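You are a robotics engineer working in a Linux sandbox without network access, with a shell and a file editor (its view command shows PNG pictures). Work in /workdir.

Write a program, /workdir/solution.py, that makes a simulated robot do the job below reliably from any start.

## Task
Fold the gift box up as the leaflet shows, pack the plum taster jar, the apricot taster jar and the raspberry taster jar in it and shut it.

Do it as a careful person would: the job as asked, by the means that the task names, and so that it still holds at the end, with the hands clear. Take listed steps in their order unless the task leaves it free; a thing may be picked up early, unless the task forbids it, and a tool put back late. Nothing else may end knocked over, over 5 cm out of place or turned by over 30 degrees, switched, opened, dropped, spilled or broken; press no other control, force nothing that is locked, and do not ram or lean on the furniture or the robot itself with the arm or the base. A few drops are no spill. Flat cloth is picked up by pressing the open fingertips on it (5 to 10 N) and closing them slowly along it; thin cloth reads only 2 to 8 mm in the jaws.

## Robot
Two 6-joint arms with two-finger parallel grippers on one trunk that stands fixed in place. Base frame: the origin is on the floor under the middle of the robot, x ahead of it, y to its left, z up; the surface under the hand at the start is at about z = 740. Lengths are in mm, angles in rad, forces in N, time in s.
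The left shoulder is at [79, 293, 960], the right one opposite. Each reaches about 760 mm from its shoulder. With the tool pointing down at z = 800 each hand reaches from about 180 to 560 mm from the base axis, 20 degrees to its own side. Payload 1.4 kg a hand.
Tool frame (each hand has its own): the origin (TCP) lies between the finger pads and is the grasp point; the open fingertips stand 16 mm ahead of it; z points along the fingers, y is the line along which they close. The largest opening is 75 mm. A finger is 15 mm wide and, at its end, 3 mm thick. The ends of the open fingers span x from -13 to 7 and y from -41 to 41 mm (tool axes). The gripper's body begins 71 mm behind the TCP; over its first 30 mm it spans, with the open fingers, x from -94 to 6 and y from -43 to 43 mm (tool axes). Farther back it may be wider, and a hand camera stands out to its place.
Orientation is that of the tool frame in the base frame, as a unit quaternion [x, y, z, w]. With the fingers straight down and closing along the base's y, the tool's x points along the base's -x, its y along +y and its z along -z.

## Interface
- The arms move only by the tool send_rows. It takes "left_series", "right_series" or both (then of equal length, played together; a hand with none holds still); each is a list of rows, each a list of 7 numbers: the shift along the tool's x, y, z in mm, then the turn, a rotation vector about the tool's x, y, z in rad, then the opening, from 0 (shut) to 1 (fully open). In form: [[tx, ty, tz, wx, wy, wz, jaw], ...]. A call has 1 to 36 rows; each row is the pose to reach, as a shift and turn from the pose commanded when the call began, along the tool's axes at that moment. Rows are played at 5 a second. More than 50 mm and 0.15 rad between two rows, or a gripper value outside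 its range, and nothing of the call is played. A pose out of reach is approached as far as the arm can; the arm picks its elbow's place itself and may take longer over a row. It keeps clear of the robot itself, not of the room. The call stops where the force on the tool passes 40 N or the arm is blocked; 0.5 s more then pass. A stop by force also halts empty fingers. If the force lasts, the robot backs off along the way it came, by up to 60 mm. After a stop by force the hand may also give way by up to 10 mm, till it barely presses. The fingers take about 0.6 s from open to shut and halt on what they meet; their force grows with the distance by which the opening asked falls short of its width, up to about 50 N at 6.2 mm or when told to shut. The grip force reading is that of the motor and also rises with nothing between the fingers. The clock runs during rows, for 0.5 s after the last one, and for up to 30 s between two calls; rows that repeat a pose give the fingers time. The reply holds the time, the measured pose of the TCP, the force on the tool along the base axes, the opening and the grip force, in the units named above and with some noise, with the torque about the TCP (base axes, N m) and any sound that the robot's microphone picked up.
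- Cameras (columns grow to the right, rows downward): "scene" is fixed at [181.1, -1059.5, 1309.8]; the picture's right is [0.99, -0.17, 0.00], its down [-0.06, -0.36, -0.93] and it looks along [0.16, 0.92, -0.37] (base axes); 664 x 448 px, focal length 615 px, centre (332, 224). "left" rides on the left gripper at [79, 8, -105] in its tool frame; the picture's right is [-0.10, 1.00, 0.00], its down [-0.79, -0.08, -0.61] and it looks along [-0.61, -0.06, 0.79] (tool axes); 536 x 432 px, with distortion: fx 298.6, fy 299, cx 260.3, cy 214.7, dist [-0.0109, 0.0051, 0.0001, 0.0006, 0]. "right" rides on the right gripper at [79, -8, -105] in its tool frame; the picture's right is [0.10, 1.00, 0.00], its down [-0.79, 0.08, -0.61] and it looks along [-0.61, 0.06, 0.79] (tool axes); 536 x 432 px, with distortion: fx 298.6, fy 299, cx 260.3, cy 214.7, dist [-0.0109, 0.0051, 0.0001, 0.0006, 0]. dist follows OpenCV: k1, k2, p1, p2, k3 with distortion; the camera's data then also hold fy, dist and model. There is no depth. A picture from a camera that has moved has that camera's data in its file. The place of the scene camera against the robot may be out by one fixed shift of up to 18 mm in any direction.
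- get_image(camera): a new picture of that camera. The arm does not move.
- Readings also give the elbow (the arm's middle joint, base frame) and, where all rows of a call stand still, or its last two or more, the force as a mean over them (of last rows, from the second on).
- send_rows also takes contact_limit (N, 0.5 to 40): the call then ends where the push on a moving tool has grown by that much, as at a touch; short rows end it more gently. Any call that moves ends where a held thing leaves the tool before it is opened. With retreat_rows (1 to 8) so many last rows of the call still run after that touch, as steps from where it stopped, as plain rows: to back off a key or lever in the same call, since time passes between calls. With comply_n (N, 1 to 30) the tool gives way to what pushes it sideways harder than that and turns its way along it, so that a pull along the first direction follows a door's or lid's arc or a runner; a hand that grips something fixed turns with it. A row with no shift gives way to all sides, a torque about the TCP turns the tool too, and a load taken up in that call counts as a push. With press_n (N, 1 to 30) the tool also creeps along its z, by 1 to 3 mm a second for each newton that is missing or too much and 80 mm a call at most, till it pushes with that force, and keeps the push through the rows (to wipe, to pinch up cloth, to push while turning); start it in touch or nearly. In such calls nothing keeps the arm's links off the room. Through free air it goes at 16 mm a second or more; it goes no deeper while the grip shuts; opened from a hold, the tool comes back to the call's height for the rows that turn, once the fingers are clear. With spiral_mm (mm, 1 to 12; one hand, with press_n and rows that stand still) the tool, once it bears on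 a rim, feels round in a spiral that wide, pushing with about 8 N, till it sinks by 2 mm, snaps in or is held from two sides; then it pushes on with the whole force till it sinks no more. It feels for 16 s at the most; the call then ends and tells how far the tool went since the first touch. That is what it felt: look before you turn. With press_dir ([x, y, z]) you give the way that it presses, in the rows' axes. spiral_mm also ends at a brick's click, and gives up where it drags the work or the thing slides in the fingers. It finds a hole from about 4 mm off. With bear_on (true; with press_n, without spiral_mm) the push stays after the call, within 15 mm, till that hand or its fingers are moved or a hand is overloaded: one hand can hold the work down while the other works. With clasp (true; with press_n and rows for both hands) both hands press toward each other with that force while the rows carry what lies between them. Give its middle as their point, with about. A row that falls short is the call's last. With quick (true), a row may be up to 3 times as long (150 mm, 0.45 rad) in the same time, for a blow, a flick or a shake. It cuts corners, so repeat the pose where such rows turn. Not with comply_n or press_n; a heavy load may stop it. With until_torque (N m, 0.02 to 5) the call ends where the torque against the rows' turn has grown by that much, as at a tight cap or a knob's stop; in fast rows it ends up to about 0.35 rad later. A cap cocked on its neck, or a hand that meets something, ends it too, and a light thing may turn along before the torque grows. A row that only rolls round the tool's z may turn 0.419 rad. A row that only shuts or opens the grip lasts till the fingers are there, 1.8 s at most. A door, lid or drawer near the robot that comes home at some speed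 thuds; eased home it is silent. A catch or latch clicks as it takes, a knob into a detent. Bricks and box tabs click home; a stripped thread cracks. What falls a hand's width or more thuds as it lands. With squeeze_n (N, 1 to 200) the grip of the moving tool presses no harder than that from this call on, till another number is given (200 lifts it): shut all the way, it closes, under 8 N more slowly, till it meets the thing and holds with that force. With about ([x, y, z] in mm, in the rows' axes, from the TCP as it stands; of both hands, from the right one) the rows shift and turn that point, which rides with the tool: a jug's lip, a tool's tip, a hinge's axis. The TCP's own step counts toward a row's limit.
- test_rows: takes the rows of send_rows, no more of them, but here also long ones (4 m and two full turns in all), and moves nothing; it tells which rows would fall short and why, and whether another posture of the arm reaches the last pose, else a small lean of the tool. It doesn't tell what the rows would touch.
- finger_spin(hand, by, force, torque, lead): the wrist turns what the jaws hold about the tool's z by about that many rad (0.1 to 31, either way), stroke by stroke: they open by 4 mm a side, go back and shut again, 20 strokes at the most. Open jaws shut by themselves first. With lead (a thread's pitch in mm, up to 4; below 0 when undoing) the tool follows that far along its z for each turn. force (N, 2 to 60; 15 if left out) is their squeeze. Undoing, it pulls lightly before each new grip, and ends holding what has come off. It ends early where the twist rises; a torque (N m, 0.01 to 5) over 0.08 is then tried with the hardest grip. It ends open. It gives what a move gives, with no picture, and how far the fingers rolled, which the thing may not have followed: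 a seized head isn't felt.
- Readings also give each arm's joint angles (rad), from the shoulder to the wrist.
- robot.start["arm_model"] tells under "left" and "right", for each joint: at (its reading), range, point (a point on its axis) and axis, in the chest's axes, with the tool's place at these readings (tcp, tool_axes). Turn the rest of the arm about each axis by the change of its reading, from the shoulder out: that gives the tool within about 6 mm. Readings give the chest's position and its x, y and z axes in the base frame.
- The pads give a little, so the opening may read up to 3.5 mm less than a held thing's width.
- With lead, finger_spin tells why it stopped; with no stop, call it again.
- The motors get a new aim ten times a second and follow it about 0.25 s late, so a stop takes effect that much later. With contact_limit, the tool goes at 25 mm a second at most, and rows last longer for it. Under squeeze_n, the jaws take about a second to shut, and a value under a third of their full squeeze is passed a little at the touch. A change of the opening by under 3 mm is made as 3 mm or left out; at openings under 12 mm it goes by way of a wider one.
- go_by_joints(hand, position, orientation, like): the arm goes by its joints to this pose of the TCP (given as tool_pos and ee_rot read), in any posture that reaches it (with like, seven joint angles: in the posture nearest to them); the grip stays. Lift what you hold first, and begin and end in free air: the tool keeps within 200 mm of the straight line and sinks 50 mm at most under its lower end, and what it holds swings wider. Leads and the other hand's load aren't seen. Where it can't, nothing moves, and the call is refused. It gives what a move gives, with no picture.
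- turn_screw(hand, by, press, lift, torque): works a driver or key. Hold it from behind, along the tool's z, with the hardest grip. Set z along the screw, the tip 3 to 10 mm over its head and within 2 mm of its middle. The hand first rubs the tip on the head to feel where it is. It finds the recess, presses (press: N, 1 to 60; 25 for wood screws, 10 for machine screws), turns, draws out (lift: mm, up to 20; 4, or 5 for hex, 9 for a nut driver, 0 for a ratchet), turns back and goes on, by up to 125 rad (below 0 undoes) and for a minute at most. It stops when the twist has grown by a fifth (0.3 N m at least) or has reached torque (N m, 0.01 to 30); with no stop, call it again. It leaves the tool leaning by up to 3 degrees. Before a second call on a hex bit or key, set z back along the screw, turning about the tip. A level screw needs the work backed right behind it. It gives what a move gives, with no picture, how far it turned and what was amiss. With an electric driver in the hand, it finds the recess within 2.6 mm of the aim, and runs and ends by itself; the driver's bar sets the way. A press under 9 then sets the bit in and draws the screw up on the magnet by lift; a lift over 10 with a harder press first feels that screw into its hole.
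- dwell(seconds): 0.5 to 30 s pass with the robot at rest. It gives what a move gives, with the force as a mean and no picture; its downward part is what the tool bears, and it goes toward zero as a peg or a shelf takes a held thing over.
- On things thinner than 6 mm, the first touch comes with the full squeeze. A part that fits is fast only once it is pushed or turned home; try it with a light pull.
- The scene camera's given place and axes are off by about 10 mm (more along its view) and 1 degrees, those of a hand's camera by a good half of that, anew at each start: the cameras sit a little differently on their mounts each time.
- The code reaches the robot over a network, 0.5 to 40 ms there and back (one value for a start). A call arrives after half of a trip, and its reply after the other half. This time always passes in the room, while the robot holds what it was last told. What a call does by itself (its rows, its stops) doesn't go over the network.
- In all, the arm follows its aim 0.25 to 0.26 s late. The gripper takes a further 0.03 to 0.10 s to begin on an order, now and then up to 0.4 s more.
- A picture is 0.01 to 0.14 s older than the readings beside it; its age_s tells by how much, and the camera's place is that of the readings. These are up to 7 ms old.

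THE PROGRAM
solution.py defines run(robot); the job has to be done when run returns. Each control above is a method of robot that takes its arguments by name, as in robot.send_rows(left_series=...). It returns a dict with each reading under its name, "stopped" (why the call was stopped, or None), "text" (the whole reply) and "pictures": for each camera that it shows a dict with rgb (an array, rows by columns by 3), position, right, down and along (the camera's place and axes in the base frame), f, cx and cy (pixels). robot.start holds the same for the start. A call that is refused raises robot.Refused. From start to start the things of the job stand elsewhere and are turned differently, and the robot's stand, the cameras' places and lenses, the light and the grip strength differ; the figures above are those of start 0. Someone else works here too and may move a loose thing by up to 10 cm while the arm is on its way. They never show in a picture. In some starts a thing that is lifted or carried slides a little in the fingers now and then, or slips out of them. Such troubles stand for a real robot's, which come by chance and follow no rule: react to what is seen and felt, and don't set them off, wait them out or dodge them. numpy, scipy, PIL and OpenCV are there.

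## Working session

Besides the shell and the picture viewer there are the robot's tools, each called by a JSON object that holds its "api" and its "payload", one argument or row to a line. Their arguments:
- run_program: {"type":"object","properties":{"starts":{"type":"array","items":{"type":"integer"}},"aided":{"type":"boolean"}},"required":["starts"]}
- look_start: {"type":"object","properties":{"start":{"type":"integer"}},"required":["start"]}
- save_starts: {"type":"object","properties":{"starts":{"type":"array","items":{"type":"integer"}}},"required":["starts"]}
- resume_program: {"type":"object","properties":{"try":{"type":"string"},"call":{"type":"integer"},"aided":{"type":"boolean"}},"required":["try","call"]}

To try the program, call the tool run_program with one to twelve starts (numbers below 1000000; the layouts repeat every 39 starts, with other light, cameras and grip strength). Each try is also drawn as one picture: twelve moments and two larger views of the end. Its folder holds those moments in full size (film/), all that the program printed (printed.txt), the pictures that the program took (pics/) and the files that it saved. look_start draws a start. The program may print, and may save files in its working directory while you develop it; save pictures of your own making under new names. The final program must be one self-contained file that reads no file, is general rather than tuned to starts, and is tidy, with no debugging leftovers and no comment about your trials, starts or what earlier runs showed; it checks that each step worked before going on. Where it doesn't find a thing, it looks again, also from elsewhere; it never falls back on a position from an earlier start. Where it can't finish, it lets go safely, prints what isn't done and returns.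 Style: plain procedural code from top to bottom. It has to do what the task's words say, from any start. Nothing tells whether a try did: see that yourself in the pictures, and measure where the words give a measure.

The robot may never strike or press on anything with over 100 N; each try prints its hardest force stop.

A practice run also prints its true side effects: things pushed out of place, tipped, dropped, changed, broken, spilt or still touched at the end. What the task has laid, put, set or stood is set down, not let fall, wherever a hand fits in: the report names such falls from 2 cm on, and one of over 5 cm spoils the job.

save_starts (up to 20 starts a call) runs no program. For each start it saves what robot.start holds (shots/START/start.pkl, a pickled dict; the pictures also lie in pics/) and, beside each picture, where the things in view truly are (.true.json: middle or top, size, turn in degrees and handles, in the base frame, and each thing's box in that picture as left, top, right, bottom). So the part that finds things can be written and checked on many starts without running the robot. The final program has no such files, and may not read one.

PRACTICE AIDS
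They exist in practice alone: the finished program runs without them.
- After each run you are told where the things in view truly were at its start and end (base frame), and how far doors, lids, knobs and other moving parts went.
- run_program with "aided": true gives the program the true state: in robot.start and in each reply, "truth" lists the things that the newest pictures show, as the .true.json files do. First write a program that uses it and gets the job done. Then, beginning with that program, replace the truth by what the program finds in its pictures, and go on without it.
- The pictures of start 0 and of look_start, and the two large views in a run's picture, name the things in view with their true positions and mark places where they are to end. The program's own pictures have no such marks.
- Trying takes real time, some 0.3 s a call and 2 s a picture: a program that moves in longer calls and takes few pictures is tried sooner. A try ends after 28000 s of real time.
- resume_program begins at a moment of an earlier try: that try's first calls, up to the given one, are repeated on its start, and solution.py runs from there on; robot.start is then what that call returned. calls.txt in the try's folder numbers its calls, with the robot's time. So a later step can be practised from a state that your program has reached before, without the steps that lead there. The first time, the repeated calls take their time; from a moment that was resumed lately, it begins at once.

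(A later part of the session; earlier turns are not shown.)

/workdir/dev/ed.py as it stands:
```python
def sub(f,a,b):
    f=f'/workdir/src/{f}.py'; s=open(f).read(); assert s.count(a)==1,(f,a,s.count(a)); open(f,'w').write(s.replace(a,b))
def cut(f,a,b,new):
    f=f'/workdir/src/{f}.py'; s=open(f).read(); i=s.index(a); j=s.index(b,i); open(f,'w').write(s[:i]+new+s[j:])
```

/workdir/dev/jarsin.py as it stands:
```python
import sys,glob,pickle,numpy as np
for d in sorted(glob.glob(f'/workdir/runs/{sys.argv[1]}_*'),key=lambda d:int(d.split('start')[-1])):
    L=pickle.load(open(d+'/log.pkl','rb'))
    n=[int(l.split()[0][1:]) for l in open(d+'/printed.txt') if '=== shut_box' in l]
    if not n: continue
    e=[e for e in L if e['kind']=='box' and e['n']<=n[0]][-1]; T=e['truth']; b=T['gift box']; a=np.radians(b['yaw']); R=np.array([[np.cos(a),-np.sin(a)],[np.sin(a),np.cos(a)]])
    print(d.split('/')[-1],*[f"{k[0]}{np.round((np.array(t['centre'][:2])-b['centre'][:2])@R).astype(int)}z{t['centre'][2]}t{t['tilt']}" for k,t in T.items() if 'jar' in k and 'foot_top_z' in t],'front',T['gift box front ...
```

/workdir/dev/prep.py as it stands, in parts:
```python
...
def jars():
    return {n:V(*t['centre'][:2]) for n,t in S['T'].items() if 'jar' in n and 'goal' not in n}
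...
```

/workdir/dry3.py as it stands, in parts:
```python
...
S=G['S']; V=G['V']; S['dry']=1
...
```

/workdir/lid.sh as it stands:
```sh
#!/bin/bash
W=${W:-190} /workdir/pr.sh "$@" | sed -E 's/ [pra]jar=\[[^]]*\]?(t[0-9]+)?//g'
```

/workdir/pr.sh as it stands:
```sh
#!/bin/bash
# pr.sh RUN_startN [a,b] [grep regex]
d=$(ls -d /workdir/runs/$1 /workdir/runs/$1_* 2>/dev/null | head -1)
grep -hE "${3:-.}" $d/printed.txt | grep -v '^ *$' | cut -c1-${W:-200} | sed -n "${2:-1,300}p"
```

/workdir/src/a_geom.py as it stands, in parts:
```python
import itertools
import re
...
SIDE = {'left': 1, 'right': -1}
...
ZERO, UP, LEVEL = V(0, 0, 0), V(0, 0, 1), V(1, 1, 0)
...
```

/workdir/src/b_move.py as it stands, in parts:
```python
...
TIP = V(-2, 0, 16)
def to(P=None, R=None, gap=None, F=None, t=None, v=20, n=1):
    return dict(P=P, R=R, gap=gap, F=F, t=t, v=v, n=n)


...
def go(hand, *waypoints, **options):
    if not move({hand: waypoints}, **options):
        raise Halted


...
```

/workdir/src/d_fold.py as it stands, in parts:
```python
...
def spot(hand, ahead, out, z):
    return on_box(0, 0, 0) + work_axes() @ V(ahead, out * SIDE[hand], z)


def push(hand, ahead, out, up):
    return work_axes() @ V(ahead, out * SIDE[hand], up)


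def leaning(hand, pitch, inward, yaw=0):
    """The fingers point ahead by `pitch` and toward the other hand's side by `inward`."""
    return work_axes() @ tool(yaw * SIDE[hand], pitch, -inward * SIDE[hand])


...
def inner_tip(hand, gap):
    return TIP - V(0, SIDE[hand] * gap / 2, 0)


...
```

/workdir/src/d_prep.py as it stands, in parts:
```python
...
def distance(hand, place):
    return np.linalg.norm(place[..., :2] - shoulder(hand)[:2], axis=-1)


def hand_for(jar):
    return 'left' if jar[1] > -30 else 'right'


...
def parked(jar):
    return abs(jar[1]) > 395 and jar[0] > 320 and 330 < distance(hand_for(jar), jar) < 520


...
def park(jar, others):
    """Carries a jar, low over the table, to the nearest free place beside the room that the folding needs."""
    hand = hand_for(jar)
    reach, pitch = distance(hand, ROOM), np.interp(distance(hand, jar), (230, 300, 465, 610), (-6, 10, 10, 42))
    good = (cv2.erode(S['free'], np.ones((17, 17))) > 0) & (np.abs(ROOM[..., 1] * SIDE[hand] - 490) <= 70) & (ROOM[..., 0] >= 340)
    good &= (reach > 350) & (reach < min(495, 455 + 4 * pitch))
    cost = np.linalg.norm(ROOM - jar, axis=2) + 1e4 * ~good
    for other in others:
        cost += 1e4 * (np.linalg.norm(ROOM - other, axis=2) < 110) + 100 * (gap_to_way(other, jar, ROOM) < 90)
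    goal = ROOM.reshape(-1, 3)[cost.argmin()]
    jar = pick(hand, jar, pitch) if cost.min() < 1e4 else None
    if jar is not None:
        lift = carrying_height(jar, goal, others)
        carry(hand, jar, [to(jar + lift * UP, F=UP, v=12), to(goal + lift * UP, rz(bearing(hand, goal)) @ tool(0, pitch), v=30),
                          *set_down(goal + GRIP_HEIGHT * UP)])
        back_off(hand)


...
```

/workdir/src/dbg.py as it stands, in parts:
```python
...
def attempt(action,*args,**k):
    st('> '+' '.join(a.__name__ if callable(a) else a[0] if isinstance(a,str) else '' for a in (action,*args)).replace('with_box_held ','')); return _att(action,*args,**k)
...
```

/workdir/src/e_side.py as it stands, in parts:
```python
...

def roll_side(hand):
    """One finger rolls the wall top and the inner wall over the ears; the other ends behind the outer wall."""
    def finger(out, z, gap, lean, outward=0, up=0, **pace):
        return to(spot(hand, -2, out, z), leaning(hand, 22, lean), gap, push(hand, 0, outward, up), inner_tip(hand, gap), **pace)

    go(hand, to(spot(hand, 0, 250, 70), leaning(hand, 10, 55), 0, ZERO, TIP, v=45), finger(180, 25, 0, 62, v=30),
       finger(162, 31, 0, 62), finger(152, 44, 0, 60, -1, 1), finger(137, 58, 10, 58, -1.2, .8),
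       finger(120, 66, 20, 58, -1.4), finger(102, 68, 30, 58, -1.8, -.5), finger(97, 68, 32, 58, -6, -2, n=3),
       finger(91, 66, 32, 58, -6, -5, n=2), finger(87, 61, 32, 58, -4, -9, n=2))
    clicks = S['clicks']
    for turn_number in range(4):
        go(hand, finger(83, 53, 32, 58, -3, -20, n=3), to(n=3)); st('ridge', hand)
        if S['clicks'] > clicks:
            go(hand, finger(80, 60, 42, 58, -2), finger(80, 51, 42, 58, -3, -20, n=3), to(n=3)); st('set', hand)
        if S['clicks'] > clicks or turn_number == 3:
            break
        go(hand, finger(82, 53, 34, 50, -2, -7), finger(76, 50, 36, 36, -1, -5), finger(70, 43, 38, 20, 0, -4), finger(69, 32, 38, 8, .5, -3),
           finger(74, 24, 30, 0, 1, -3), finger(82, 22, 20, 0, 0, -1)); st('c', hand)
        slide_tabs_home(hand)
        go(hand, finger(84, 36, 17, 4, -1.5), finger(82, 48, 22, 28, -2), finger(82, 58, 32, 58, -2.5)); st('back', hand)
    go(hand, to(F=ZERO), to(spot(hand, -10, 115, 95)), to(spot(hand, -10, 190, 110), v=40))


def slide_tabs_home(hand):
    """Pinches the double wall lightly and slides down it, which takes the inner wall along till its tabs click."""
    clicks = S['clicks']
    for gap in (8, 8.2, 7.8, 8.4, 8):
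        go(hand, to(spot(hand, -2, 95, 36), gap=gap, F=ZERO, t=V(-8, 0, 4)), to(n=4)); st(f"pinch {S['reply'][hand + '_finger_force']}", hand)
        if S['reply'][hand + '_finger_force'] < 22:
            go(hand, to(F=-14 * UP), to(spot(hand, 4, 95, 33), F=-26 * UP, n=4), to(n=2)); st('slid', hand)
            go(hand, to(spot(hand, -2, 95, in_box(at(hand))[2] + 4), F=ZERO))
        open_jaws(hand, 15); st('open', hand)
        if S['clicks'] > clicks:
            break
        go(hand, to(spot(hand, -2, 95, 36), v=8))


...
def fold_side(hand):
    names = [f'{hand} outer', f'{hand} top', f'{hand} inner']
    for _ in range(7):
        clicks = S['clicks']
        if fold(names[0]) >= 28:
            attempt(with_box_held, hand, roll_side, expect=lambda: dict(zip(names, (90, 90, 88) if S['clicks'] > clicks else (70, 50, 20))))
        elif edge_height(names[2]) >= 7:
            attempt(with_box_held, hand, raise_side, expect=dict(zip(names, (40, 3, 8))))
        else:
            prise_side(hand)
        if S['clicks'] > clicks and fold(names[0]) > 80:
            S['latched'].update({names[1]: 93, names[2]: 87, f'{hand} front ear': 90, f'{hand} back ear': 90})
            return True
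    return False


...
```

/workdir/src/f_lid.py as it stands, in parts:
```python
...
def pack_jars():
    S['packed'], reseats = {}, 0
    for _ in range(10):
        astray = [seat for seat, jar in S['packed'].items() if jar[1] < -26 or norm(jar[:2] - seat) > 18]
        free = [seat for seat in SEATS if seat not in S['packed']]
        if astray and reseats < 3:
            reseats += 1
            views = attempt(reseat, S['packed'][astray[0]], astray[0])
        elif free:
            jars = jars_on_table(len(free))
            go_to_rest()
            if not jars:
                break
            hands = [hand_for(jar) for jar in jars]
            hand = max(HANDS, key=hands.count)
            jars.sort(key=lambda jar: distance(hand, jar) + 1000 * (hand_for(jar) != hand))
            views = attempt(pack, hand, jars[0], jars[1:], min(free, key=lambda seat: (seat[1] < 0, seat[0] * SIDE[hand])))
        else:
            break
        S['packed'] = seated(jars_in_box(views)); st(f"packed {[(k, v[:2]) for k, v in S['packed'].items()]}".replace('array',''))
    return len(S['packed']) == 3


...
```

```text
truly, at the start (base frame, mm): gift box middle [366.0, -143.0, 741.0], turned -14.0 degrees; plum taster jar middle [290.0, 290.0, 758.0], turned 126.0 degrees; gift box inside top [367.0, -140.0, 743.0], turned -14.0 degrees; apricot taster jar middle [431.0, 185.0, 758.0], turned -68.0 degrees; raspberry taster jar middle [385.0, -362.0, 758.0], turned -81.0 degrees; gift box left lid wing middle [302.0, 40.0, 741.0], turned to 0.0 degrees (shut 90.0, open 0.0); gift box front wall middle [346.0, -222.0, 741.0], turned to 0.0 degrees (shut 90.0, open 0.0); gift box tuck flap middle [425.0, 87.0, 741.0], turned to -0.0 degrees (shut 90.0, open 0.0); gift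 box lid middle [406.0, 13.0, 741.0], turned to -0.0 degrees (shut 90.0, open 0.0); gift box left back ear middle [271.0, -37.0, 741.0], turned to 0.0 degrees (shut 90.0, open 0.0); gift box left front ear middle [231.0, -192.0, 741.0], turned to -0.0 degrees (shut 90.0, open 0.0); gift box left outer wall middle [244.0, -112.0, 741.0], turned to -0.0 degrees (shut 90.0, open 0.0); gift box back wall middle [386.0, -64.0, 741.0], turned to -0.0 degrees (shut 90.0, open 0.0); gift box right front ear middle [461.0, -250.0, 741.0], turned to -0.0 degrees (shut 90.0, open 0.0); gift box left wall top middle [214.0, -105.0, 741.0], turned to 0.0 degrees (shut 90.0, open 0.0); gift box right outer wall middle [488.0, -175.0, 741.0], turned to -0.0 degrees (shut 90.0, open 0.0)
truly, at the end (base frame, mm): gift box right wall top middle [444.0, -130.0, 796.0], turned to 93.3 degrees (shut 90.0, open 0.0); gift box right outer wall middle [445.0, -133.0, 769.0], turned to 89.5 degrees (shut 90.0, open 0.0); gift box right inner wall middle [444.0, -126.0, 769.0], turned to 85.9 degrees (shut 90.0, open 0.0); gift box left wall top middle [437.0, 61.0, 796.0], turned to 94.4 degrees (shut 90.0, open 0.0); gift box left outer wall middle [437.0, 64.0, 769.0], turned to 89.5 degrees (shut 90.0, open 0.0); gift box front wall middle [386.0, -37.0, 769.0], turned to 89.1 degrees (shut 90.0, open 0.0); gift box left inner wall middle [437.0, 57.0, 769.0], turned to 84.8 degrees (shut 90.0, open 0.0); gift box tuck flap middle [389.0, -37.0, 768.0], turned to 88.4 degrees (shut 90.0, open 0.0); gift box left lid wing middle [437.0, 52.0, 774.0], turned to 89.9 degrees (shut 90.0, open 0.0); gift box lid middle [441.0, -35.0, 794.0], turned to 91.1 degrees (shut 90.0, open 0.0);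 gift box back wall middle [494.0, -32.0, 769.0], turned to 91.4 degrees (shut 90.0, open 0.0)
truly, parts that move: gift box left lid wing turns from 90 (shut) to 0 (open) degrees: 0 at the start, 0 to 172 on the way, 89.9 at the end; gift box front wall turns from 90 (shut) to 0 (open) degrees: 0 at the start, 0 to 149.5 on the way, 89.1 at the end; gift box tuck flap turns from 90 (shut) to 0 (open) degrees: -0 at the start, -0 to 132 on the way, 88.4 at the end; gift box lid turns from 90 (shut) to 0 (open) degrees: -0 at the start, -5.8 to 91.2 on the way, 91.1 at the end; gift box left back ear turns from 90 (shut) to 0 (open) degrees: 0 at the start, -30.3 to 164.3 on the way, 89.5 at the end; gift box left front ear turns from 90 (shut) to 0 (open) degrees: -0 at the start, -28.5 to 168 on the way, 89.5 at the end; gift box left outer wall turns from 90 (shut) to 0 (open) degrees: -0 at the start, -0.2 to 90.4 on the way, 89.5 at the end; gift box back wall turns from 90 (shut) to 0 (open) degrees: -0 at the start, -0.1 to 150.2 on the way, 91.4 at the end

start 30: the program ran to its end; ended at 772 s after 385 calls; force stops 0; side effects: none; picture: runs/079_start30/film.png
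truly, at the start (base frame, mm): gift box middle [419.0, -2.0, 741.0], turned -24.0 degrees; plum taster jar middle [354.0, 234.0, 758.0], turned -123.0 degrees; gift box inside top [421.0, 2.0, 743.0], turned -24.0 degrees; apricot taster jar middle [522.0, 267.0, 758.0], turned 30.0 degrees; raspberry taster jar middle [396.0, -315.0, 758.0], turned -154.0 degrees; gift box front wall middle [386.0, -76.0, 741.0], turned to 0.0 degrees (shut 90.0, open 0.0); gift box left front ear middle [278.0, -27.0, 741.0], turned to -0.0 degrees (shut 90.0, open 0.0); gift box left outer wall middle [304.0, 49.0, 741.0], turned to -0.0 degrees (shut 90.0, open 0.0); gift box left back ear middle [344.0, 120.0, 741.0], turned to 0.0 degrees (shut 90.0, open 0.0); gift box left wall top middle [276.0, 62.0, 741.0], turned to 0.0 degrees (shut 90.0, open 0.0); gift box right front ear middle [495.0, -124.0, 741.0], turned to -0.0 degrees (shut 90.0, open 0.0); gift box left inner wall middle [249.0, 74.0, 741.0], turned to 0.0 degrees (shut 90.0, open 0.0); gift box left lid wing middle [388.0, 190.0, 741.0], turned to 0.0 degrees (shut 90.0, open 0.0); gift box right outer wall middle [534.0, -54.0, 741.0], turned to -0.0 degrees (shut 90.0, open 0.0); gift box back wall middle [453.0, 72.0, 741.0], turned to -0.0 degrees (shut 90.0, open 0.0); gift box right wall top middle [562.0, -66.0, 741.0], turned to 0.0 degrees (shut 90.0, open 0.0)
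truly, at the end (base frame, mm): gift box right wall top middle [424.0, -127.0, 796.0], turned to 93.3 degrees (shut 90.0, open 0.0); gift box right outer wall middle [424.0, -130.0, 769.0], turned to 89.5 degrees (shut 90.0, open 0.0); gift box right inner wall middle [424.0, -123.0, 769.0], turned to 85.9 degrees (shut 90.0, open 0.0); gift box right lid wing middle [424.0, -119.0, 774.0], turned to 89.6 degrees (shut 90.0, open 0.0); gift box left wall top middle [426.0, 64.0, 796.0], turned to 93.5 degrees (shut 90.0, open 0.0); gift box left outer wall middle [426.0, 67.0, 769.0], turned to 89.5 degrees (shut 90.0, open 0.0); gift box left inner wall middle [426.0, 60.0, 769.0], turned to 85.7 degrees (shut 90.0, open 0.0); gift box left lid wing middle [427.0, 56.0, 774.0], turned to 89.9 degrees (shut 90.0, open 0.0); gift box front wall middle [371.0, -31.0, 769.0], turned to 89.1 degrees (shut 90.0, open 0.0); gift box tuck flap middle [374.0, -31.0, 768.0], turned to 88.3 degrees (shut 90.0, open 0.0); gift box lid middle [425.0, -32.0, 794.0], turned to 91.2 degrees (shut 90.0, open 0.0); gift box back wall middle [479.0, -32.0, 769.0], turned to 91.3 degrees (shut 90.0, open 0.0)
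truly, parts that move: gift box front wall turns from 90 (shut) to 0 (open) degrees: 0 at the start, 0 to 147.1 on the way, 89.1 at the end; gift box left front ear turns from 90 (shut) to 0 (open) degrees: -0 at the start, -23 to 167.3 on the way, 89.5 at the end; gift box left outer wall turns from 90 (shut) to 0 (open) degrees: -0 at the start, -0.2 to 90.4 on the way, 89.5 at the end; gift box left back ear turns from 90 (shut) to 0 (open) degrees: 0 at the start, -31 to 162.7 on the way, 89.5 at the end; gift box left wall top turns from 90 (shut) to 0 (open) degrees: 0 at the start, 0 to 99 on the way, 93.5 at the end; gift box right front ear turns from 90 (shut) to 0 (open) degrees: -0 at the start, -23 to 166.8 on the way, 89.4 at the end; gift box left inner wall turns from 90 (shut) to 0 (open) degrees: 0 at the start, 0 to 110.6 on the way, 85.7 at the end; gift box left lid wing turns from 90 (shut) to 0 (open) degrees: 0 at the start, 0 to 171.9 on the way, 89.9 at the end

start 15: the program ran to its end; ended at 768 s after 379 calls; force stops 0; side effects: none; picture: runs/079_start15/film.png
truly, at the start (base frame, mm): gift box middle [335.0, -58.0, 741.0], turned -102.0 degrees; plum taster jar middle [459.0, 230.0, 758.0], turned 95.0 degrees; gift box inside top [338.0, -59.0, 743.0], turned -102.0 degrees; apricot taster jar middle [273.0, 214.0, 758.0], turned 108.0 degrees; raspberry taster jar middle [384.0, -344.0, 758.0], turned -129.0 degrees; gift box right outer wall middle [308.0, -181.0, 741.0], turned to -0.0 degrees (shut 90.0, open 0.0); gift box right wall top middle [301.0, -212.0, 741.0], turned to 0.0 degrees (shut 90.0, open 0.0); gift box right front ear middle [231.0, -157.0, 741.0], turned to -0.0 degrees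 (shut 90.0, open 0.0); gift box right back ear middle [388.0, -191.0, 741.0], turned to 0.0 degrees (shut 90.0, open 0.0); gift box right inner wall middle [295.0, -241.0, 741.0], turned to 0.0 degrees (shut 90.0, open 0.0); gift box front wall middle [255.0, -41.0, 741.0], turned to 0.0 degrees (shut 90.0, open 0.0); gift box back wall middle [414.0, -75.0, 741.0], turned to -0.0 degrees (shut 90.0, open 0.0); gift box left inner wall middle [374.0, 125.0, 741.0], turned to 0.0 degrees (shut 90.0, open 0.0); gift box left front ear middle [281.0, 75.0, 741.0], turned to -0.0 degrees (shut 90.0, open 0.0); gift box left wall top middle [368.0, 95.0, 741.0], turned to 0.0 degrees (shut 90.0, open 0.0); gift box left outer wall middle [361.0, 65.0, 741.0], turned to -0.0 degrees (shut 90.0, open 0.0)
truly, at the end (base frame, mm): gift box left wall top middle [427.0, 98.0, 796.0], turned to 93.5 degrees (shut 90.0, open 0.0); gift box right wall top middle [427.0, -92.0, 796.0], turned to 93.7 degrees (shut 90.0, open 0.0); gift box left outer wall middle [427.0, 102.0, 769.0], turned to 89.5 degrees (shut 90.0, open 0.0); gift box right outer wall middle [427.0, -95.0, 769.0], turned to 89.5 degrees (shut 90.0, open 0.0); gift box left lid wing middle [428.0, 90.0, 774.0], turned to 89.9 degrees (shut 90.0, open 0.0); gift box right inner wall middle [427.0, -88.0, 769.0], turned to 85.5 degrees (shut 90.0, open 0.0); gift box right lid wing middle [428.0, -84.0, 774.0], turned to 89.9 degrees (shut 90.0, open 0.0); gift box front wall middle [373.0, 3.0, 769.0], turned to 89.1 degrees (shut 90.0, open 0.0); gift box tuck flap middle [376.0, 3.0, 768.0], turned to 88.4 degrees (shut 90.0, open 0.0); gift box lid middle [428.0, 3.0, 794.0], turned to 91.2 degrees (shut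 90.0, open 0.0); gift box back wall middle [481.0, 3.0, 769.0], turned to 91.3 degrees (shut 90.0, open 0.0)
truly, parts that move: gift box right outer wall turns from 90 (shut) to 0 (open) degrees: -0 at the start, -0.2 to 91.4 on the way, 89.5 at the end; gift box right wall top turns from 90 (shut) to 0 (open) degrees: 0 at the start, -0.1 to 95 on the way, 93.7 at the end; gift box right front ear turns from 90 (shut) to 0 (open) degrees: -0 at the start, -19.4 to 169.7 on the way, 89.4 at the end; gift box right back ear turns from 90 (shut) to 0 (open) degrees: 0 at the start, -26.7 to 164.6 on the way, 89.5 at the end; gift box right inner wall turns from 90 (shut) to 0 (open) degrees: 0 at the start, 0 to 111.7 on the way, 85.5 at the end; gift box front wall turns from 90 (shut) to 0 (open) degrees: 0 at the start, 0 to 145.7 on the way, 89.1 at the end; gift box back wall turns from 90 (shut) to 0 (open) degrees: -0 at the start, -0 to 148.9 on the way, 91.3 at the end; gift box left inner wall turns from 90 (shut) to 0 (open) degrees: 0 at the start, 0 to 110.6 on the way, 85.7 at the end
```

```bash
cd /workdir; mkdir -p bak/src079; cp src/* bak/src079/; python3 sm.py 079 | grep -v "^     end" | cut -c1-330; python3 dev/jarsin.py 079 | cut -c1-90; W=200 ./pr.sh 079_start27 | grep -A14 "=== pack"; ./lid.sh 079_start20 | grep -A16 "r roll_side" | head -20
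```

```text
== 079_start15 |find_ever#0 |clear_the#10 Pl Pr Pl |place_bla#54 d d |raise_lon#73 pl pr llr fbwr ffwl |turn_box#149 cbr |fold_ears#158 pl pr lfse rfse dwir |fold_side#214 rrs rrs lrs lrs |pack_jars#279 pl Pl pl Pl pr Pr |fold_wing#333 fwhr fwhl |shut_box#353 slr
     The box is folded, packed and shut.
== 079_start18 |find_ever#0 |clear_the#10 Pl Pl |place_bla#41 d d |raise_lon#60 pr pl lll fbwl ffwr |turn_box#136 cbl |fold_ears#145 pl pr lfse rfse dwir |fold_side#198 rrs rrs lrs lrs |pack_jars#263 pl Pl pl Pl pl Pl pr Pr |fold_wing#337 fwhr fwhl |shut_box#357 slr
     #291 STOP row 5 (left hand): the held thing left the tool; the commanded pose i
     The box is folded, packed and shut.
== 079_start20 |find_ever#0 |clear_the#10 Pl Pl |place_bla#41 d d |raise_lon#62 pl pl pr llr fbwr ffwl |turn_box#148 cbr |fold_ears#157 pl pr lfse rfse dwir |fold_side#210 rrs rrs HALT lrs lrs |pack_jars#278 pl Pl pl Pl pr Pr |fold_wing#332 fwhr fwhl |shut_box#352 slr
     #234 STOP row 8 (right hand): the force on the tool passed its limit at 40 N (t SOUND click, click
     The box is folded, packed and shut.
== 079_start21 |find_ever#0 |clear_the#10 Pr Pr Pl Pl |place_bla#69 d d |raise_lon#88 pr pl lll fbwl ffwr |turn_box#164 cbl cbl |fold_ears#182 pl pr lfse rfse dwir |fold_side#235 rrs rrs lrs lrs |pack_jars#294 pl Pl pl Pl pr Pr |fold_wing#348 fwhr fwhl |shut_box#368 slr
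     #20 STOP row 7 (right hand): the held thing left the tool; the commanded pose
     The box is folded, packed and shut.
== 079_start23 |find_ever#0 |clear_the#10 Pl Pr Pl |place_bla#58 d d d |raise_lon#86 pl pl pr llr fbwr ffwl |turn_box#172 cbr |fold_ears#181 pl pr lfse rfse dwir |fold_side#234 rrs rrs lrs lrs |pack_jars#299 pl Pl pl Pl pr Pr |fold_wing#353 fwhr fwhl |shut_box#373 slr
     The box is folded, packed and shut.
== 079_start24 |find_ever#0 |clear_the#10 Pr Pl Pl |place_bla#54 d d |raise_lon#74 pl pr llr fbwr ffwl |turn_box#150 cbr |fold_ears#159 pl pr lfse rfse dwir |fold_side#212 rrs rrs lrs lrs |pack_jars#274 pl Pl pl Pl pr Pr |fold_wing#328 fwhr fwhl |shut_box#348 slr
     The box is folded, packed and shut.
== 079_start25 |find_ever#0 |clear_the#10 Pl Pr Pl |place_bla#54 d d |raise_lon#73 pl HALT pr llr fbwr ffwl |turn_box#155 cbr |fold_ears#164 pl pr lfse rfse dwir |fold_side#217 rrs rrs lrs lrs |pack_jars#273 pl Pl pl Pl pr Pr |fold_wing#327 fwhr fwhl |shut_box#347 slr
     #100 STOP row 17 (left hand): the force on the tool passed its limit at 40 N (t
     The box is folded, packed and shut.
== 079_start26 |find_ever#0 |clear_the#10 Pr Pl! Pl Pl |place_bla#65 d d |raise_lon#87 pl pr llr fbwr ffwl |turn_box#163 cbr |fold_ears#172 pl pr lfse rfse dwir |fold_side#225 rrs rrs lrs lrs |pack_jars#296 pl Pl pl Pl pr Pr pr Pr |fold_wing#394 fwhr fwhl |shut_box#414 slr
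     #366 STOP row 5 (right hand): the held thing left the tool; the commanded pose
     The box is folded, packed and shut.
== 079_start27 |find_ever#0 |clear_the#10 Pr Pl |place_bla#41 d d d |raise_lon#70 pr pr pl lll fbwl ffwr |turn_box#156 cbl |fold_ears#165 pl pr lfse rfse dwir |fold_side#218 rrs rrs lrs lrs |pack_jars#277 pl pl pl pl pl pl pl pl pl pl
     #285 SHORT left row 1 (row 1: the arm would meet the robot's body; short by 15.0 mm and 0.0 rad)
     #302 SHORT left row 1 (row 1: the arm would meet the robot's body; short by 15.0 mm and 0.0 rad)
     #319 SHORT left row 1 (row 1: the arm would meet the robot's body; short by 16.0 mm and 0.017 ra
     #336 SHORT left row 1 (row 1: the arm would meet the robot's body; short by 17.0 mm and 0.017 ra
     #351 SHORT left row 9 (row 9: the arm would meet the robot's body; short by 4.0 mm and 0.017 rad
     #353 SHORT left row 1 (row 1: the arm would meet the robot's body; short by 18.0 mm and 0.017 ra
     #368 SHORT left row 10 (row 10: the arm would meet the robot's body; short by 3.0 mm and 0.017 r
     #370 SHORT left row 1 (row 1: the arm would meet the robot's body; short by 18.0 mm and 0.0 rad)
     #438 SHORT left row 1 (row 1: the arm would meet the robot's body; short by 18.0 mm and 0.017 ra
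     Not done: packing the jars, folding the lid's wings, shutting the lid
== 079_start28 |find_ever#0 |clear_the#10 Pl Pl Pr |place_bla#54 d d d |raise_lon#85 pl pr llr fbwr ffwl |turn_box#161 cbr |fold_ears#170 pl pr lfse rfse dwir |fold_side#227 rrs rrs lrs lrs |pack_jars#324 pl Pl pl Pl pr Pr |fold_wing#378 fwhr fwhl |shut_box#398 slr
     The box is folded, packed and shut.
== 079_start29 |find_ever#0 |clear_the#10 Pl Pr! Pl Pr |place_bla#69 d |raise_lon#79 pr pl lll fbwl ffwr |turn_box#155 cbl |fold_ears#164 pl pr lfse rfse dwir |fold_side#217 rrs rrs lrs HALT lrs lrs |pack_jars#285 pl Pl pl Pl pr Pr |fold_wing#339 fwhr fwhl |shut_box#359 slr
     #246 STOP row 20 (right hand): the force on the tool passed its limit at 40 N (
     The box is folded, packed and shut.
== 079_start30 |find_ever#0 |clear_the#10 Pl! Pl Pr Pl |place_bla#65 d d |raise_lon#86 pr pl lll fbwl ffwr |turn_box#162 cbl |fold_ears#171 pl pr lfse rfse dwir |fold_side#224 rrs rrs lrs lrs |pack_jars#283 pl Pl pl Pl pr Pr |fold_wing#337 fwhr fwhl |shut_box#357 slr
     The box is folded, packed and shut.
079_start15 p[-37 -23]z761.0t0 a[ 0 16]z761.0t0 r[ 36 -18]z761.0t0 front 89.5 back 89.0
079_start18 p[ 1 15]z761.0t0 a[-35 -20]z761.0t0 r[ 35 -18]z761.0t0 front 89.5 back 89.1
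079_start20 p[-35 -16]z761.0t0 a[ 2 16]z761.0t0 r[ 34 -16]z761.0t0 front 89.5 back 89.1
079_start21 p[-34 -21]z761.0t0 a[-1 14]z761.0t0 r[ 35 -18]z761.0t0 front 89.5 back 89.1
079_start23 p[-36 -17]z761.0t0 a[ 0 18]z761.0t0 r[ 33 -21]z761.0t0 front 89.5 back 89.1
079_start24 p[-33 -22]z761.0t0 a[ 0 14]z761.0t0 r[ 33 -24]z761.0t0 front 89.5 back 89.1
079_start25 p[-1 16]z761.0t0 a[-35 -20]z761.0t0 r[ 35 -23]z761.0t0 front 89.5 back 89.1
079_start26 p[ 0 17]z761.0t0 a[-35 -24]z761.0t0 r[ 34 -20]z761.0t0 front 89.5 back 89.1
079_start28 p[ 3 16]z761.0t0 a[-34 -16]z761.0t0 r[ 34 -22]z761.0t0 front 89.5 back 89.1
079_start29 p[ 1 17]z761.0t0 a[-35 -23]z761.0t0 r[ 34 -19]z761.0t0 front 89.5 back 89.1
079_start30 p[-1 19]z761.0t0 a[-35 -23]z761.0t0 r[ 35 -17]z761.0t0 front 89.5 back 89.0
#277 === pack_jars t=585 real=710
#281 jars [525 420]e3 [325 505]e9 [435 -425]e5
#282 > pack l 
#284 jar [322 501 740] [325 505 740]
#285 ! l tip[-503 -138 95] err[0 0 0] op75 SHORT left row 1 (row 1: the arm would meet the robot's body; short by 15.0 mm and 0.0 rad)
#291 seen 834 de[-1.4 -2.7 -0.1] |
#294 packed []
#298 jars [525 420]e3 [325 505]e9 [430 -425]e6
#299 > pack l 
#301 jar [322 501 740] [325 505 740]
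#302 ! l tip[-504 -140 95] err[0 0 0] op75 SHORT left row 1 (row 1: the arm would meet the robot's body; short by 15.0 mm and 0.0 rad)
#308 seen 831 de[-1.3 -2.7 -0.1] |
#311 packed []
#315 jars [525 420]e3 [325 505]e9 [435 -425]e5
#316 > pack l 
#220 > r roll_side
#221 hold l tip[-47 -14 0] err[-2 -6 0] op0 rbe=84
#223 ridge r tip[88 -9 52] err[5 -7 -1] op33 back=82 rfe=135 rbe=114 ro=93 rt=78
#224 c r tip[82 -2 22] err[0 0 0] op20 front=82 rfe=89 rbe=89 ro=89 rt=69 ri=98
#225 pinch 9.2 r tip[96 0 36] err[1 2 0] op9 ri=112
#226 slid r tip[99 -9 13] err[4 -13 -20] op9 rt=78 ri=102
#228 open r tip[97 -4 19] err[2 -2 1] op15
#230 pinch 32.9 r tip[95 -2 36] err[0 0 0] op9 rt=76 ri=104
#231 open r tip[95 -2 36] err[0 0 0] op15
#233 pinch 9.0 r tip[95 -2 36] err[0 0 0] op9
#234 ! r tip[97 -8 18] err[0 0 0] op9 box=[432 11 -89] front=87 back=86 rt=80 ri=101 STOP row 8 (right hand): the force on the tool passed its limit at 40 N (t SOUND click, click
#234 HALT STOP row 8 (right hand): the force on the tool passed its limit at 40 N (t SOUND click, click
#244 seen 800 de[-0.7 -2.2 -0.7] lfe-10 lt+4 li-7 rfe-11 rbe-4 rt+14 ri-14 GROSS | box=[430 9 -90] back=88 tuck=14 rt=77
#247 > l raise_side
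#248 hold r tip[48 -13 1] err[3 -5 1] op0
#249 under l tip[-197 -1 1] err[-1 -1 0] op40 box=[430 10 -90]
#250 97 l tip[-98 0 94] err[1 0 0] op40 lo=78 lt=7 li=31
```

```bash
cd /workdir; ./lid.sh 079_start29 | grep -E "^#2(4[3-9]|5[0-7])" | cut -c1-190; echo; ./lid.sh 079_start25 | grep -E "^#(9[5-9]|10[0-9])" | cut -c1-190; echo; ./lid.sh 079_start28 | sed -n '/=== fold_sides/,/=== pack/p' | grep -v " open " | cut -c1-130
```

```text
#244 seen 863 de[-1.4 0.8 0.3] lfe-10 lt+3 li-7 rfe-9 rt-16 ri+6 GROSS | tuck=16
#245 > l raise_side
#246 ! r tip[39 6 9] err[0 0 0] op0 box=[437 -35 -88] STOP row 20 (right hand): the force on the tool passed its limit at 40 N (
#246 HALT STOP row 20 (right hand): the force on the tool passed its limit at 40 N (
#254 seen 871 de[-1.7 0.7 0.5] lfe-10 lt+6 li-10 GROSS |
#257 > l raise_side

#95 seen 676 de[-2.3 5.6 -0.5] GROSS |
#96 > prise l 
#99 shut l tip[-20 -50 1] err[2 -4 1] op62 box=[377 57 179]
#100 ! l tip[-16 -56 3] err[0 0 0] op52 box=[377 56 179] front=12 STOP row 17 (left hand): the force on the tool passed its limit at 40 N (t
#100 HALT STOP row 17 (left hand): the force on the tool passed its limit at 40 N (t
#109 seen 603 de[-2.2 5.9 -0.4] GROSS |

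#227 === fold_sides t=450 real=484
#227 > r raise_side
#228 hold l tip[-54 -12 2] err[-9 -4 2] op0 box=[426 -6 -88]
#229 under r tip[201 1 2] err[5 1 1] op40
#230 97 r tip[98 0 94] err[-1 0 1] op40 rbe=88 ro=81 rt=7 ri=30
#236 seen 823 de[0 2.4 -0.2] lfe-7 li-6 rfe-11 rt+4 ri-6 | rbe=84 ro=38 rt=1 ri=20
#237 > r roll_side
#238 hold l tip[-56 -12 2] err[-11 -4 2] op0 box=[427 -10 -88]
#240 ridge r tip[87 -14 46] err[4 -12 -7] op34 box=[428 -11 -88] front=85 back=81 rfe=126 rbe=107 ro=92 rt=74 ri=26
#241 c r tip[86 -6 21] err[4 -4 -1] op20 rfe=90 rbe=92 ro=90 rt=77 ri=88
#242 pinch 45.2 r tip[100 -5 35] err[5 -3 -1] op8 rbe=90 rt=68 ri=112
#245 pinch 21.7 r tip[100 -5 35] err[5 -3 -1] op9 ri=111
#246 slid r tip[100 -14 21] err[5 -18 -12] op9 rt=70
#250 pinch 24.2 r tip[99 -3 31] err[4 -1 -5] op9 ri=112
#253 pinch 5.3 r tip[100 -3 32] err[5 -1 -4] op9 rt=68 ri=112
#254 slid r tip[99 -18 11] err[4 -22 -22] op9 back=83 rt=76 ri=105
#258 pinch 35.7 r tip[100 -6 32] err[5 -4 -4] op9 rt=68 ri=112
#261 back r tip[91 -9 53] err[9 -7 -5] op32 rbe=88 ro=83 rt=44 ri=87
#262 ridge r tip[91 -13 44] err[8 -11 -9] op31 rt=48 ri=83
#263 c r tip[88 -14 15] err[6 -12 -7] op20 back=85 ro=89 rt=64 ri=104
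#264 pinch 8.4 r tip[102 -11 30] err[7 -9 -6] op9 rbe=90 rt=68 ri=112
#265 slid r tip[100 -23 11] err[5 -27 -22] op9 rt=78 ri=102
#269 pinch 31.7 r tip[101 -7 32] err[6 -5 -4] op9 rt=74 ri=106
#272 pinch 8.8 r tip[100 -4 34] err[5 -2 -2] op9
#273 slid r tip[100 -18 11] err[5 -22 -22] op9 front=88 rt=80 ri=100 SOUND click, click
#276 back r tip[89 -8 53] err[7 -6 -5] op32 rt=77 ri=102
#277 ridge r tip[89 -14 43] err[6 -12 -10] op32 rt=85 ri=96
#278 set r tip[83 -15 37] err[3 -13 -14] op45 rt=91 ri=90
#284 seen 857 de[0.8 1.8 -0.1] lfe-7 li-7 rfe-10 rbe-8 | box=[428 -12 -88] ri=88
#285 > l raise_side
#286 hold r tip[47 -15 -1] err[2 -7 -1] op0
#287 under l tip[-199 -1 1] err[-3 -1 -1] op39
#288 97 l tip[-97 0 97] err[3 0 3] op39 lfe=88 lo=79 lt=7 li=27
#294 seen 882 de[0.1 1.7 -0.1] lfe-8 lt+4 li-7 | box=[429 -12 -88] lo=37 lt=1 li=18
#295 > l roll_side
#296 hold r tip[45 -15 0] err[0 -7 0] op0
#298 ridge l tip[-86 -8 45] err[-3 -6 -8] op33 lfe=90 lbe=90 lo=90 lt=99 li=26
#299 c l tip[-78 -4 20] err[4 -2 -2] op31 li=53
#300 pinch 9.1 l tip[-92 -3 34] err[3 -1 -2] op22 lt=95 li=66
#301 slid l tip[-96 -10 22] err[-1 -14 -11] op22 lt=92 li=70
#306 pinch 32.1 l tip[-95 -4 32] err[0 -2 -4] op9 li=110
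#309 pinch 9.2 l tip[-95 -3 33] err[0 -1 -3] op9
#310 slid l tip[-100 -11 13] err[-5 -15 -20] op9 lt=84 li=97 SOUND click, click
#313 back l tip[-85 -5 54] err[-3 -3 -4] op30
#314 ridge l tip[-87 -8 46] err[-4 -6 -7] op32 lt=94 li=86
#315 set l tip[-81 -12 41] err[-1 -10 -10] op43
#321 seen 864 de[0.2 1.6 -0.2] lfe-9 lbe-3 lt-18 li+7 GROSS | tuck=11
#324 === pack_jars t=647 real=770
```

```bash
cd /workdir; cat > dev/rolls.py <<'E'
import sys,glob,re
for run in sys.argv[1:]:
  for d in sorted(glob.glob(f'/workdir/runs/{run}_*')):
    st={}; s=''; on=0
    for l in open(d+'/printed.txt'):
        for k,v in re.findall(r'(\w+)=(-?[\d.]+)',l): st[k]=v
        w=l.split()
        if len(w)<3: continue
        if w[1]=='===': on=w[2]=='fold_sides'
        if not on: continue
        if w[1]=='>' and w[3:4]==['roll_side']: h=w[2]; s+=f"  {h.upper()}[{st.get('front')},{st.get('back')}]"
        if w[1] in('ridge','set'): s+=f" {w[1][0]}{st.get(h+'t')}"
        if w[1]=='pinch': x=re.search(r'tip\[-?(\d+)',l)[1]; s+='^' if float(w[2])>=22 else ''; f=float(w[2])
        if w[1]=='slid': s+=f" ({f:.0f}N x{x} {st.get(h+'t')}{'*' if 'click' in l else ''})"
        if w[1]=='HALT': s+=' HALT'
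    print(d[-11:].strip('/'),s)
E
python3 dev/rolls.py 076 079
```

```text
076_start10   R[87,84] r85 (17N x96 82*) r95  L[87,88] r99^ (18N x97 80*) r94
076_start11   R[86,85] r73^^ (8N x96 82*) r95  L[88,88] r99 (18N x97 81*) r94
076_start12   R[87,82] r85^^ (14N x97 86*) r94  L[87,88] r99 (7N x96 84*) r94
076_start13   R[86,86] r75^ (6N x95 84*) r94  L[88,88] r99 (6N x96 82*) r94
076_start14   R[87,85] r94 (9N x96 87*) r88  L[87,87] r99 (20N x97 80*) r95
076_start15   R[86,83] r89^^ (11N x97 82*) r95  L[88,87] r99^ (9N x96 82*) r94
076_start16   R[87,83] r82^^ (10N x100 85*) r94  L[87,88] r99 (10N x92 79)^ (11N x96 81*) r95
076_start17   R[84,86] r69 (21N x95 82*) r94  L[88,87] r99^^ (11N x97 86*) r94
076_start4   R[86,84] r76 (10N x96 81*) r95  L[87,87] r99 (10N x96 87*) r94
076_start6   R[86,84] r90 (19N x96 85*) r94  L[88,88] r98 (7N x96 84*) r94
076_start8   R[87,85] r72 (9N x102 80*) r78  L[88,87] r99 HALT  L[88,87] r98^ (10N x97 85*) r95
076_start9   R[87,81] r75 (12N x96 74) (11N x95 81*) r95  L[87,87] r99 (10N x97 89*) r94
079_start15   R[86,84] r77^ (20N x96 81*) r95 s95  L[88,88] r99^^ (10N x96 82*) r94 s94
079_start18   R[87,85] r72 (19N x96 80*) r94 s94  L[87,87] r99^^^ (8N x97 83*) r95 s95
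079_start20   R[86,84] r78 (9N x96 78)^ HALT  L[87,88] r99^ (9N x96 82*) r94 s94
079_start21   R[86,85] r80 (10N x96 86*) r94 s94  L[88,88] r99^ (8N x96 84*) r95 s95
079_start23   R[88,86] r97^^ (9N x96 84*) r95 s95  L[88,88] r99^ (8N x96 88*) r95 s95
079_start24   R[86,83] r77^^ (12N x96 82*) r95 s95  L[88,87] r99 (9N x96 82*) r94 s94
079_start25   R[88,85] r86 (21N x96 82*) r94 s94  L[88,87] r99 (10N x95 82*) r94 s94
079_start26   R[87,85] r90^^^^ (11N x96 87*) r94 s94  L[87,87] r99 (17N x95 81*) r94 s94
079_start27   R[86,83] r86 (11N x96 89*) r95 s95  L[88,87] r99^ (8N x98 86*) r94 s94
079_start28   R[87,83] r74^ (22N x100 70)^ (5N x100 76)^ r48 (8N x102 78)^ (9N x100 80*) r85 s91  L[88,88] r99 (9N x92 92)^ (9N x95 84*) r94 s94
079_start29   R[88,83] r85 (15N x96 82*) r94 s94 HALT  L[88,88] r99 (13N x96 89*) r95 s95
079_start30   R[86,86] r92^ (18N x95 82*) r94 s94  L[88,88] r99 (9N x96 85*) r95 s95
```

```bash
cd /workdir; python3 - <<'E'
exec(open('dev/ed.py').read())
cut('e_side','def roll_side','def slide_tabs_home','''def on_side(hand, out, z, gap, lean, outward=0, up=0, **pace):
    """The waypoint of the inner finger's tip, with the jaws astride a side wall."""
    return to(spot(hand, -2, out, z), leaning(hand, 22, lean), gap, push(hand, 0, outward, up), inner_tip(hand, gap), **pace)


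def roll_side(hand):
    """One finger rolls the wall top and the inner wall over the ears; the other ends behind the outer wall."""
    finger, clicks = functools.partial(on_side, hand), S['clicks']
    go(hand, to(spot(hand, 0, 250, 70), leaning(hand, 10, 55), 0, ZERO, TIP, v=45), finger(180, 25, 0, 62, v=30),
       finger(162, 31, 0, 62), finger(152, 44, 0, 60, -1, 1), finger(137, 58, 10, 58, -1.2, .8),
       finger(120, 66, 20, 58, -1.4), finger(102, 68, 30, 58, -1.8, -.5), finger(97, 68, 32, 58, -6, -2, n=3),
       finger(91, 66, 32, 58, -6, -5, n=2), finger(87, 61, 32, 58, -4, -9, n=2))
    go(hand, finger(83, 53, 32, 58, -3, -20, n=3), to(n=3)); st('ridge', hand)
    for _ in range(3):
        if S['clicks'] > clicks:
            break
        go(hand, finger(82, 53, 34, 50, -2, -7), finger(76, 50, 36, 36, -1, -5), finger(70, 43, 38, 20, 0, -4),
           finger(69, 32, 38, 8, .5, -3), finger(74, 24, 30, 0, 1, -3), finger(82, 22, 20, 0, 0, -1)); st('c', hand)
        slide_tabs_home(hand)
        go(hand, finger(84, 36, 17, 4, -1.5), finger(82, 48, 22, 28, -2), finger(82, 58, 32, 58, -2.5)); st('back', hand)
        press_wall_top(hand)
    leave_side(hand)


def press_wall_top(hand):
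    go(hand, on_side(hand, 80, 60, 42, 58, -2), on_side(hand, 80, 51, 42, 58, -3, -20, n=3), to(n=3)); st('set', hand)


def leave_side(hand):
    go(hand, to(F=ZERO), to(spot(hand, -10, 115, 95)), to(spot(hand, -10, 190, 110), v=40))


def level_wall_top(hand):
    go(hand, on_side(hand, 190, 110, 42, 58, v=45), on_side(hand, 105, 85, 42, 58, v=30), on_side(hand, 82, 70, 42, 58))
    press_wall_top(hand)
    leave_side(hand)


''')
sub('e_side',"""f'{hand} back ear': 90})
""","""f'{hand} back ear': 90})
            attempt(with_box_held, hand, level_wall_top)
""")
sub('a_geom','import itertools','import functools\nimport itertools')
sub('d_prep','330 < distance(hand_for(jar), jar) < 520','356 < distance(hand_for(jar), jar) < 520')
sub('d_prep','(reach > 350)','(reach > 372)')
sub('f_lid',"""            views = attempt(pack, hand, jars[0], jars[1:], min(free, key=lambda seat: (seat[1] < 0, seat[0] * SIDE[hand])))
""","""            if distance(hand, jars[0]) < 345:
                views = attempt(park, jars[0], jars[1:])
            else:
                views = attempt(pack, hand, jars[0], jars[1:], min(free, key=lambda seat: (seat[1] < 0, seat[0] * SIDE[hand])))
""")
E
./mk2 dbg; python3 dry3.py 27 -c 2>&1 | sed -n '/=== fold_sides/,/=== pack/p' | cut -c1-160; for s in $(seq 0 38); do python3 dry3.py $s -s 2>&1 | grep -vE "^(===|goal|drag|time|The box)" | tr '\n' ' ' | sed -E 's/ +/ /g; s/=== place_blank//' | cut -c1-170 | sed "s/^/$s /"; echo; done | grep -v '^$'
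```

```text
=== fold_sides
  touch [('fold_sides', 1372), ('fold_side', 1361)] l tuck:motor base:tip+
  touch [('fold_sides', 1372), ('fold_side', 1361)] r ri:fing-
  touch [('fold_sides', 1372), ('fold_side', 1361)] r ri:tip-
  touch [('fold_sides', 1372), ('fold_side', 1361)] l base:tip+ tuck:motor
  touch [('fold_sides', 1372), ('fold_side', 1359)] l tuck:motor base:tip+
  touch [('fold_sides', 1372), ('fold_side', 1359)] r ri:body,fing+,fing-,tip+ rt:fing-,tip+,tip- rfe:tip- ro:fing-
  touch [('fold_sides', 1372), ('fold_side', 1359)] r rfe:tip- ro:fing- rt:fing- ri:fing-
  touch [('fold_sides', 1372), ('fold_side', 1359)] r rfe:fing-,tip- ro:fing- rt:fing- ri:body,fing- tuck:motor rbe:fing-,tip-
  touch [('fold_sides', 1372), ('fold_side', 1359)] r tuck:motor rfe:fing- rbe:fing-
  touch [('fold_sides', 1372), ('fold_side', 1359)] r tuck:motor rfe:fing- rbe:fing-,tip-
  touch [('fold_sides', 1372), ('fold_side', 1359)] r tuck:motor rfe:fing- rbe:fing-,tip-
  touch [('fold_sides', 1372), ('fold_side', 1359)] r tuck:motor rfe:fing- rbe:tip-
  touch [('fold_sides', 1372), ('fold_side', 1359)] r tuck:motor rfe:tip- ri:body,fing- rt:fing- ro:fing-
  touch [('fold_sides', 1372), ('fold_side', 1359)] r rfe:tip- ro:fing-,tip- rt:fing- ri:body,fing-
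  touch [('fold_sides', 1372), ('fold_side', 1359)] r rfe:tip- ro:fing-,tip- rt:fing- ri:fing-,tip-
  touch [('fold_sides', 1372), ('fold_side', 1359)] l base:tip+ tuck:motor
  touch [('fold_sides', 1372), ('fold_side', 1366)] l tuck:motor base:tip+
  touch [('fold_sides', 1372), ('fold_side', 1366)] r rfe:tip- ro:tip-
  touch [('fold_sides', 1372), ('fold_side', 1366)] r rfe:tip- ro:tip- rt:tip+ ri:fing+,tip+
  touch [('fold_sides', 1372), ('fold_side', 1366)] r rfe:tip- ro:tip- rt:tip+ ri:fing+,tip+
  touch [('fold_sides', 1372), ('fold_side', 1366)] l base:tip+ tuck:motor
  touch [('fold_sides', 1372), ('fold_side', 1361)] r tuck:motor base:tip+,tip-
  touch [('fold_sides', 1372), ('fold_side', 1361)] l li:fing+
  touch [('fold_sides', 1372), ('fold_side', 1361)] l li:tip+
  touch [('fold_sides', 1372), ('fold_side', 1361)] r base:tip+,tip- tuck:motor
  touch [('fold_sides', 1372), ('fold_side', 1359)] r tuck:motor base:tip+,tip-
  touch [('fold_sides', 1372), ('fold_side', 1359)] l li:body,fing+,fing-,tip- lt:fing+,tip+ lfe:tip+ lo:fing+
  touch [('fold_sides', 1372), ('fold_side', 1359)] l lfe:tip+ lo:fing+ lt:fing+ li:fing+
  touch [('fold_sides', 1372), ('fold_side', 1359)] l lfe:fing+,tip+ lo:fing+ lt:fing+ li:body,fing+ tuck:motor lbe:fing+,tip+
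  touch [('fold_sides', 1372), ('fold_side', 1359)] l tuck:motor lfe:fing+ lbe:fing+
  touch [('fold_sides', 1372), ('fold_side', 1359)] l tuck:motor lfe:fing+ lbe:fing+,tip+
  touch [('fold_sides', 1372), ('fold_side', 1359)] l tuck:motor lfe:fing+ lbe:fing+,tip+
  touch [('fold_sides', 1372), ('fold_side', 1359)] l tuck:motor lfe:fing+ lbe:tip+
  touch [('fold_sides', 1372), ('fold_side', 1359)] l lfe:tip+ li:body,fing+ lt:fing+ lo:fing+
  touch [('fold_sides', 1372), ('fold_side', 1359)] l lfe:tip+ lo:fing+,tip+ lt:fing+ li:body,fing+
  touch [('fold_sides', 1372), ('fold_side', 1359)] l lfe:tip+ lo:fing+,tip+ lt:fing+ li:fing+,tip+
  touch [('fold_sides', 1372), ('fold_side', 1359)] r base:tip+,tip- tuck:motor
  touch [('fold_sides', 1372), ('fold_side', 1366)] r tuck:motor base:tip+,tip-
  touch [('fold_sides', 1372), ('fold_side', 1366)] l lfe:tip+ lo:tip+
  touch [('fold_sides', 1372), ('fold_side', 1366)] l lfe:tip+ lo:tip+ lt:tip- li:fing-,tip-
  touch [('fold_sides', 1372), ('fold_side', 1366)] l lfe:tip+ lo:tip+ lt:tip- li:fing-,tip-
  touch [('fold_sides', 1372), ('fold_side', 1366)] r base:tip+,tip- tuck:motor
=== pack_jars
0  park [415. 420.] park [525. 420.] park [ 445. -420.] 
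1  park [ 415. -420.] park [410. 430.] 
2  !! [('swing', 381)] {'right lim': 0.08} array([ 0.5, 0.2, 1.4, 1.5, 0. , -0.5]) park [ 475. -420.] park [490. 420.] park [390. 475.] 
3  park [ 415. -420.] park [415. 420.] park [525. 420.] 
4  park [455. 420.] park [500. 525.] park [ 540. -420.] 
5  park [400. 455.] park [ 415. -420.] park [505. 420.] 
6  park [ 415. -420.] park [535. 420.] park [415. 420.] 
7  park [455. 420.] park [ 465. -420.] park [500. 525.] 
8  park [490. 420.] park [390. 475.] park [ 510. -420.] 
9  park [415. 420.] park [ 540. -420.] park [540. 420.] 
10  park [415. 420.] park [ 415. -420.] park [525. 420.] 
11  park [380. 495.] park [ 415. -420.] park [465. 420.] 
12  !! [('swing', 381)] {'right lim': 0.08} array([ 0.5, 0.2, 1.5, 1.4, 0. , -0.5]) park [370. 510.] park [460. 420.] park [ 525. -420.] 
13  park [460. 420.] park [500. 525.] 
14  park [ 435. -420.] park [540. 420.] 
15  park [415. 420.] park [ 415. -420.] park [525. 420.] 
16  park [415. 420.] park [ 525. -420.] park [540. 420.] 
17  park [375. 500.] park [ 475. -420.] park [535. 420.] 
18  park [425. 420.] park [535. 420.] 
19  park [440. 420.] park [ 530. -420.] park [510. 505.] 
20  park [415. 420.] park [525. 420.] 
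21  park [ 510. -420.] park [505. 420.] park [400. 455.] 
22  park [415. 420.] park [ 415. -420.] park [525. 420.] 
23  park [435. 420.] park [ 495. -420.] park [510. 505.] 
24  park [ 415. -420.] park [415. 420.] park [540. 420.] 
25  park [405. 440.] park [ 455. -420.] park [515. 420.] 
26  !! [('swing', 381)] {'right lim': 0.05} array([ 0.5, 0.1, 1.5, 1.5, 0. , -0.5]) park [ 465. -420.] park [540. 420.] park [430. 420.] 
27  park [360. 520.] park [ 430. -420.] park [530. 420.] 
28  park [430. 420.] park [365. 515.] park [ 460. -420.] 
29  park [415. 420.] park [ 415. -420.] park [525. 420.] 
30  park [415. 420.] park [ 415. -420.] park [525. 420.] 
31  park [360. 520.] park [415. 420.] park [ 415. -420.] 
32  park [410. 430.] park [520. 420.] park [ 455. -420.] 
33  park [415. 420.] park [ 410. -430.] park [525. 420.] 
34  park [400. 455.] park [ 435. -420.] park [505. 420.] 
35  park [ 415. -420.] park [415. 420.] park [540. 420.] 
36  park [415. 420.] park [ 415. -420.] park [540. 420.] 
37  park [375. 500.] park [ 415. -420.] park [455. 420.] 
38  park [415. 420.] park [525. 420.] park [ 465. -420.] 
```

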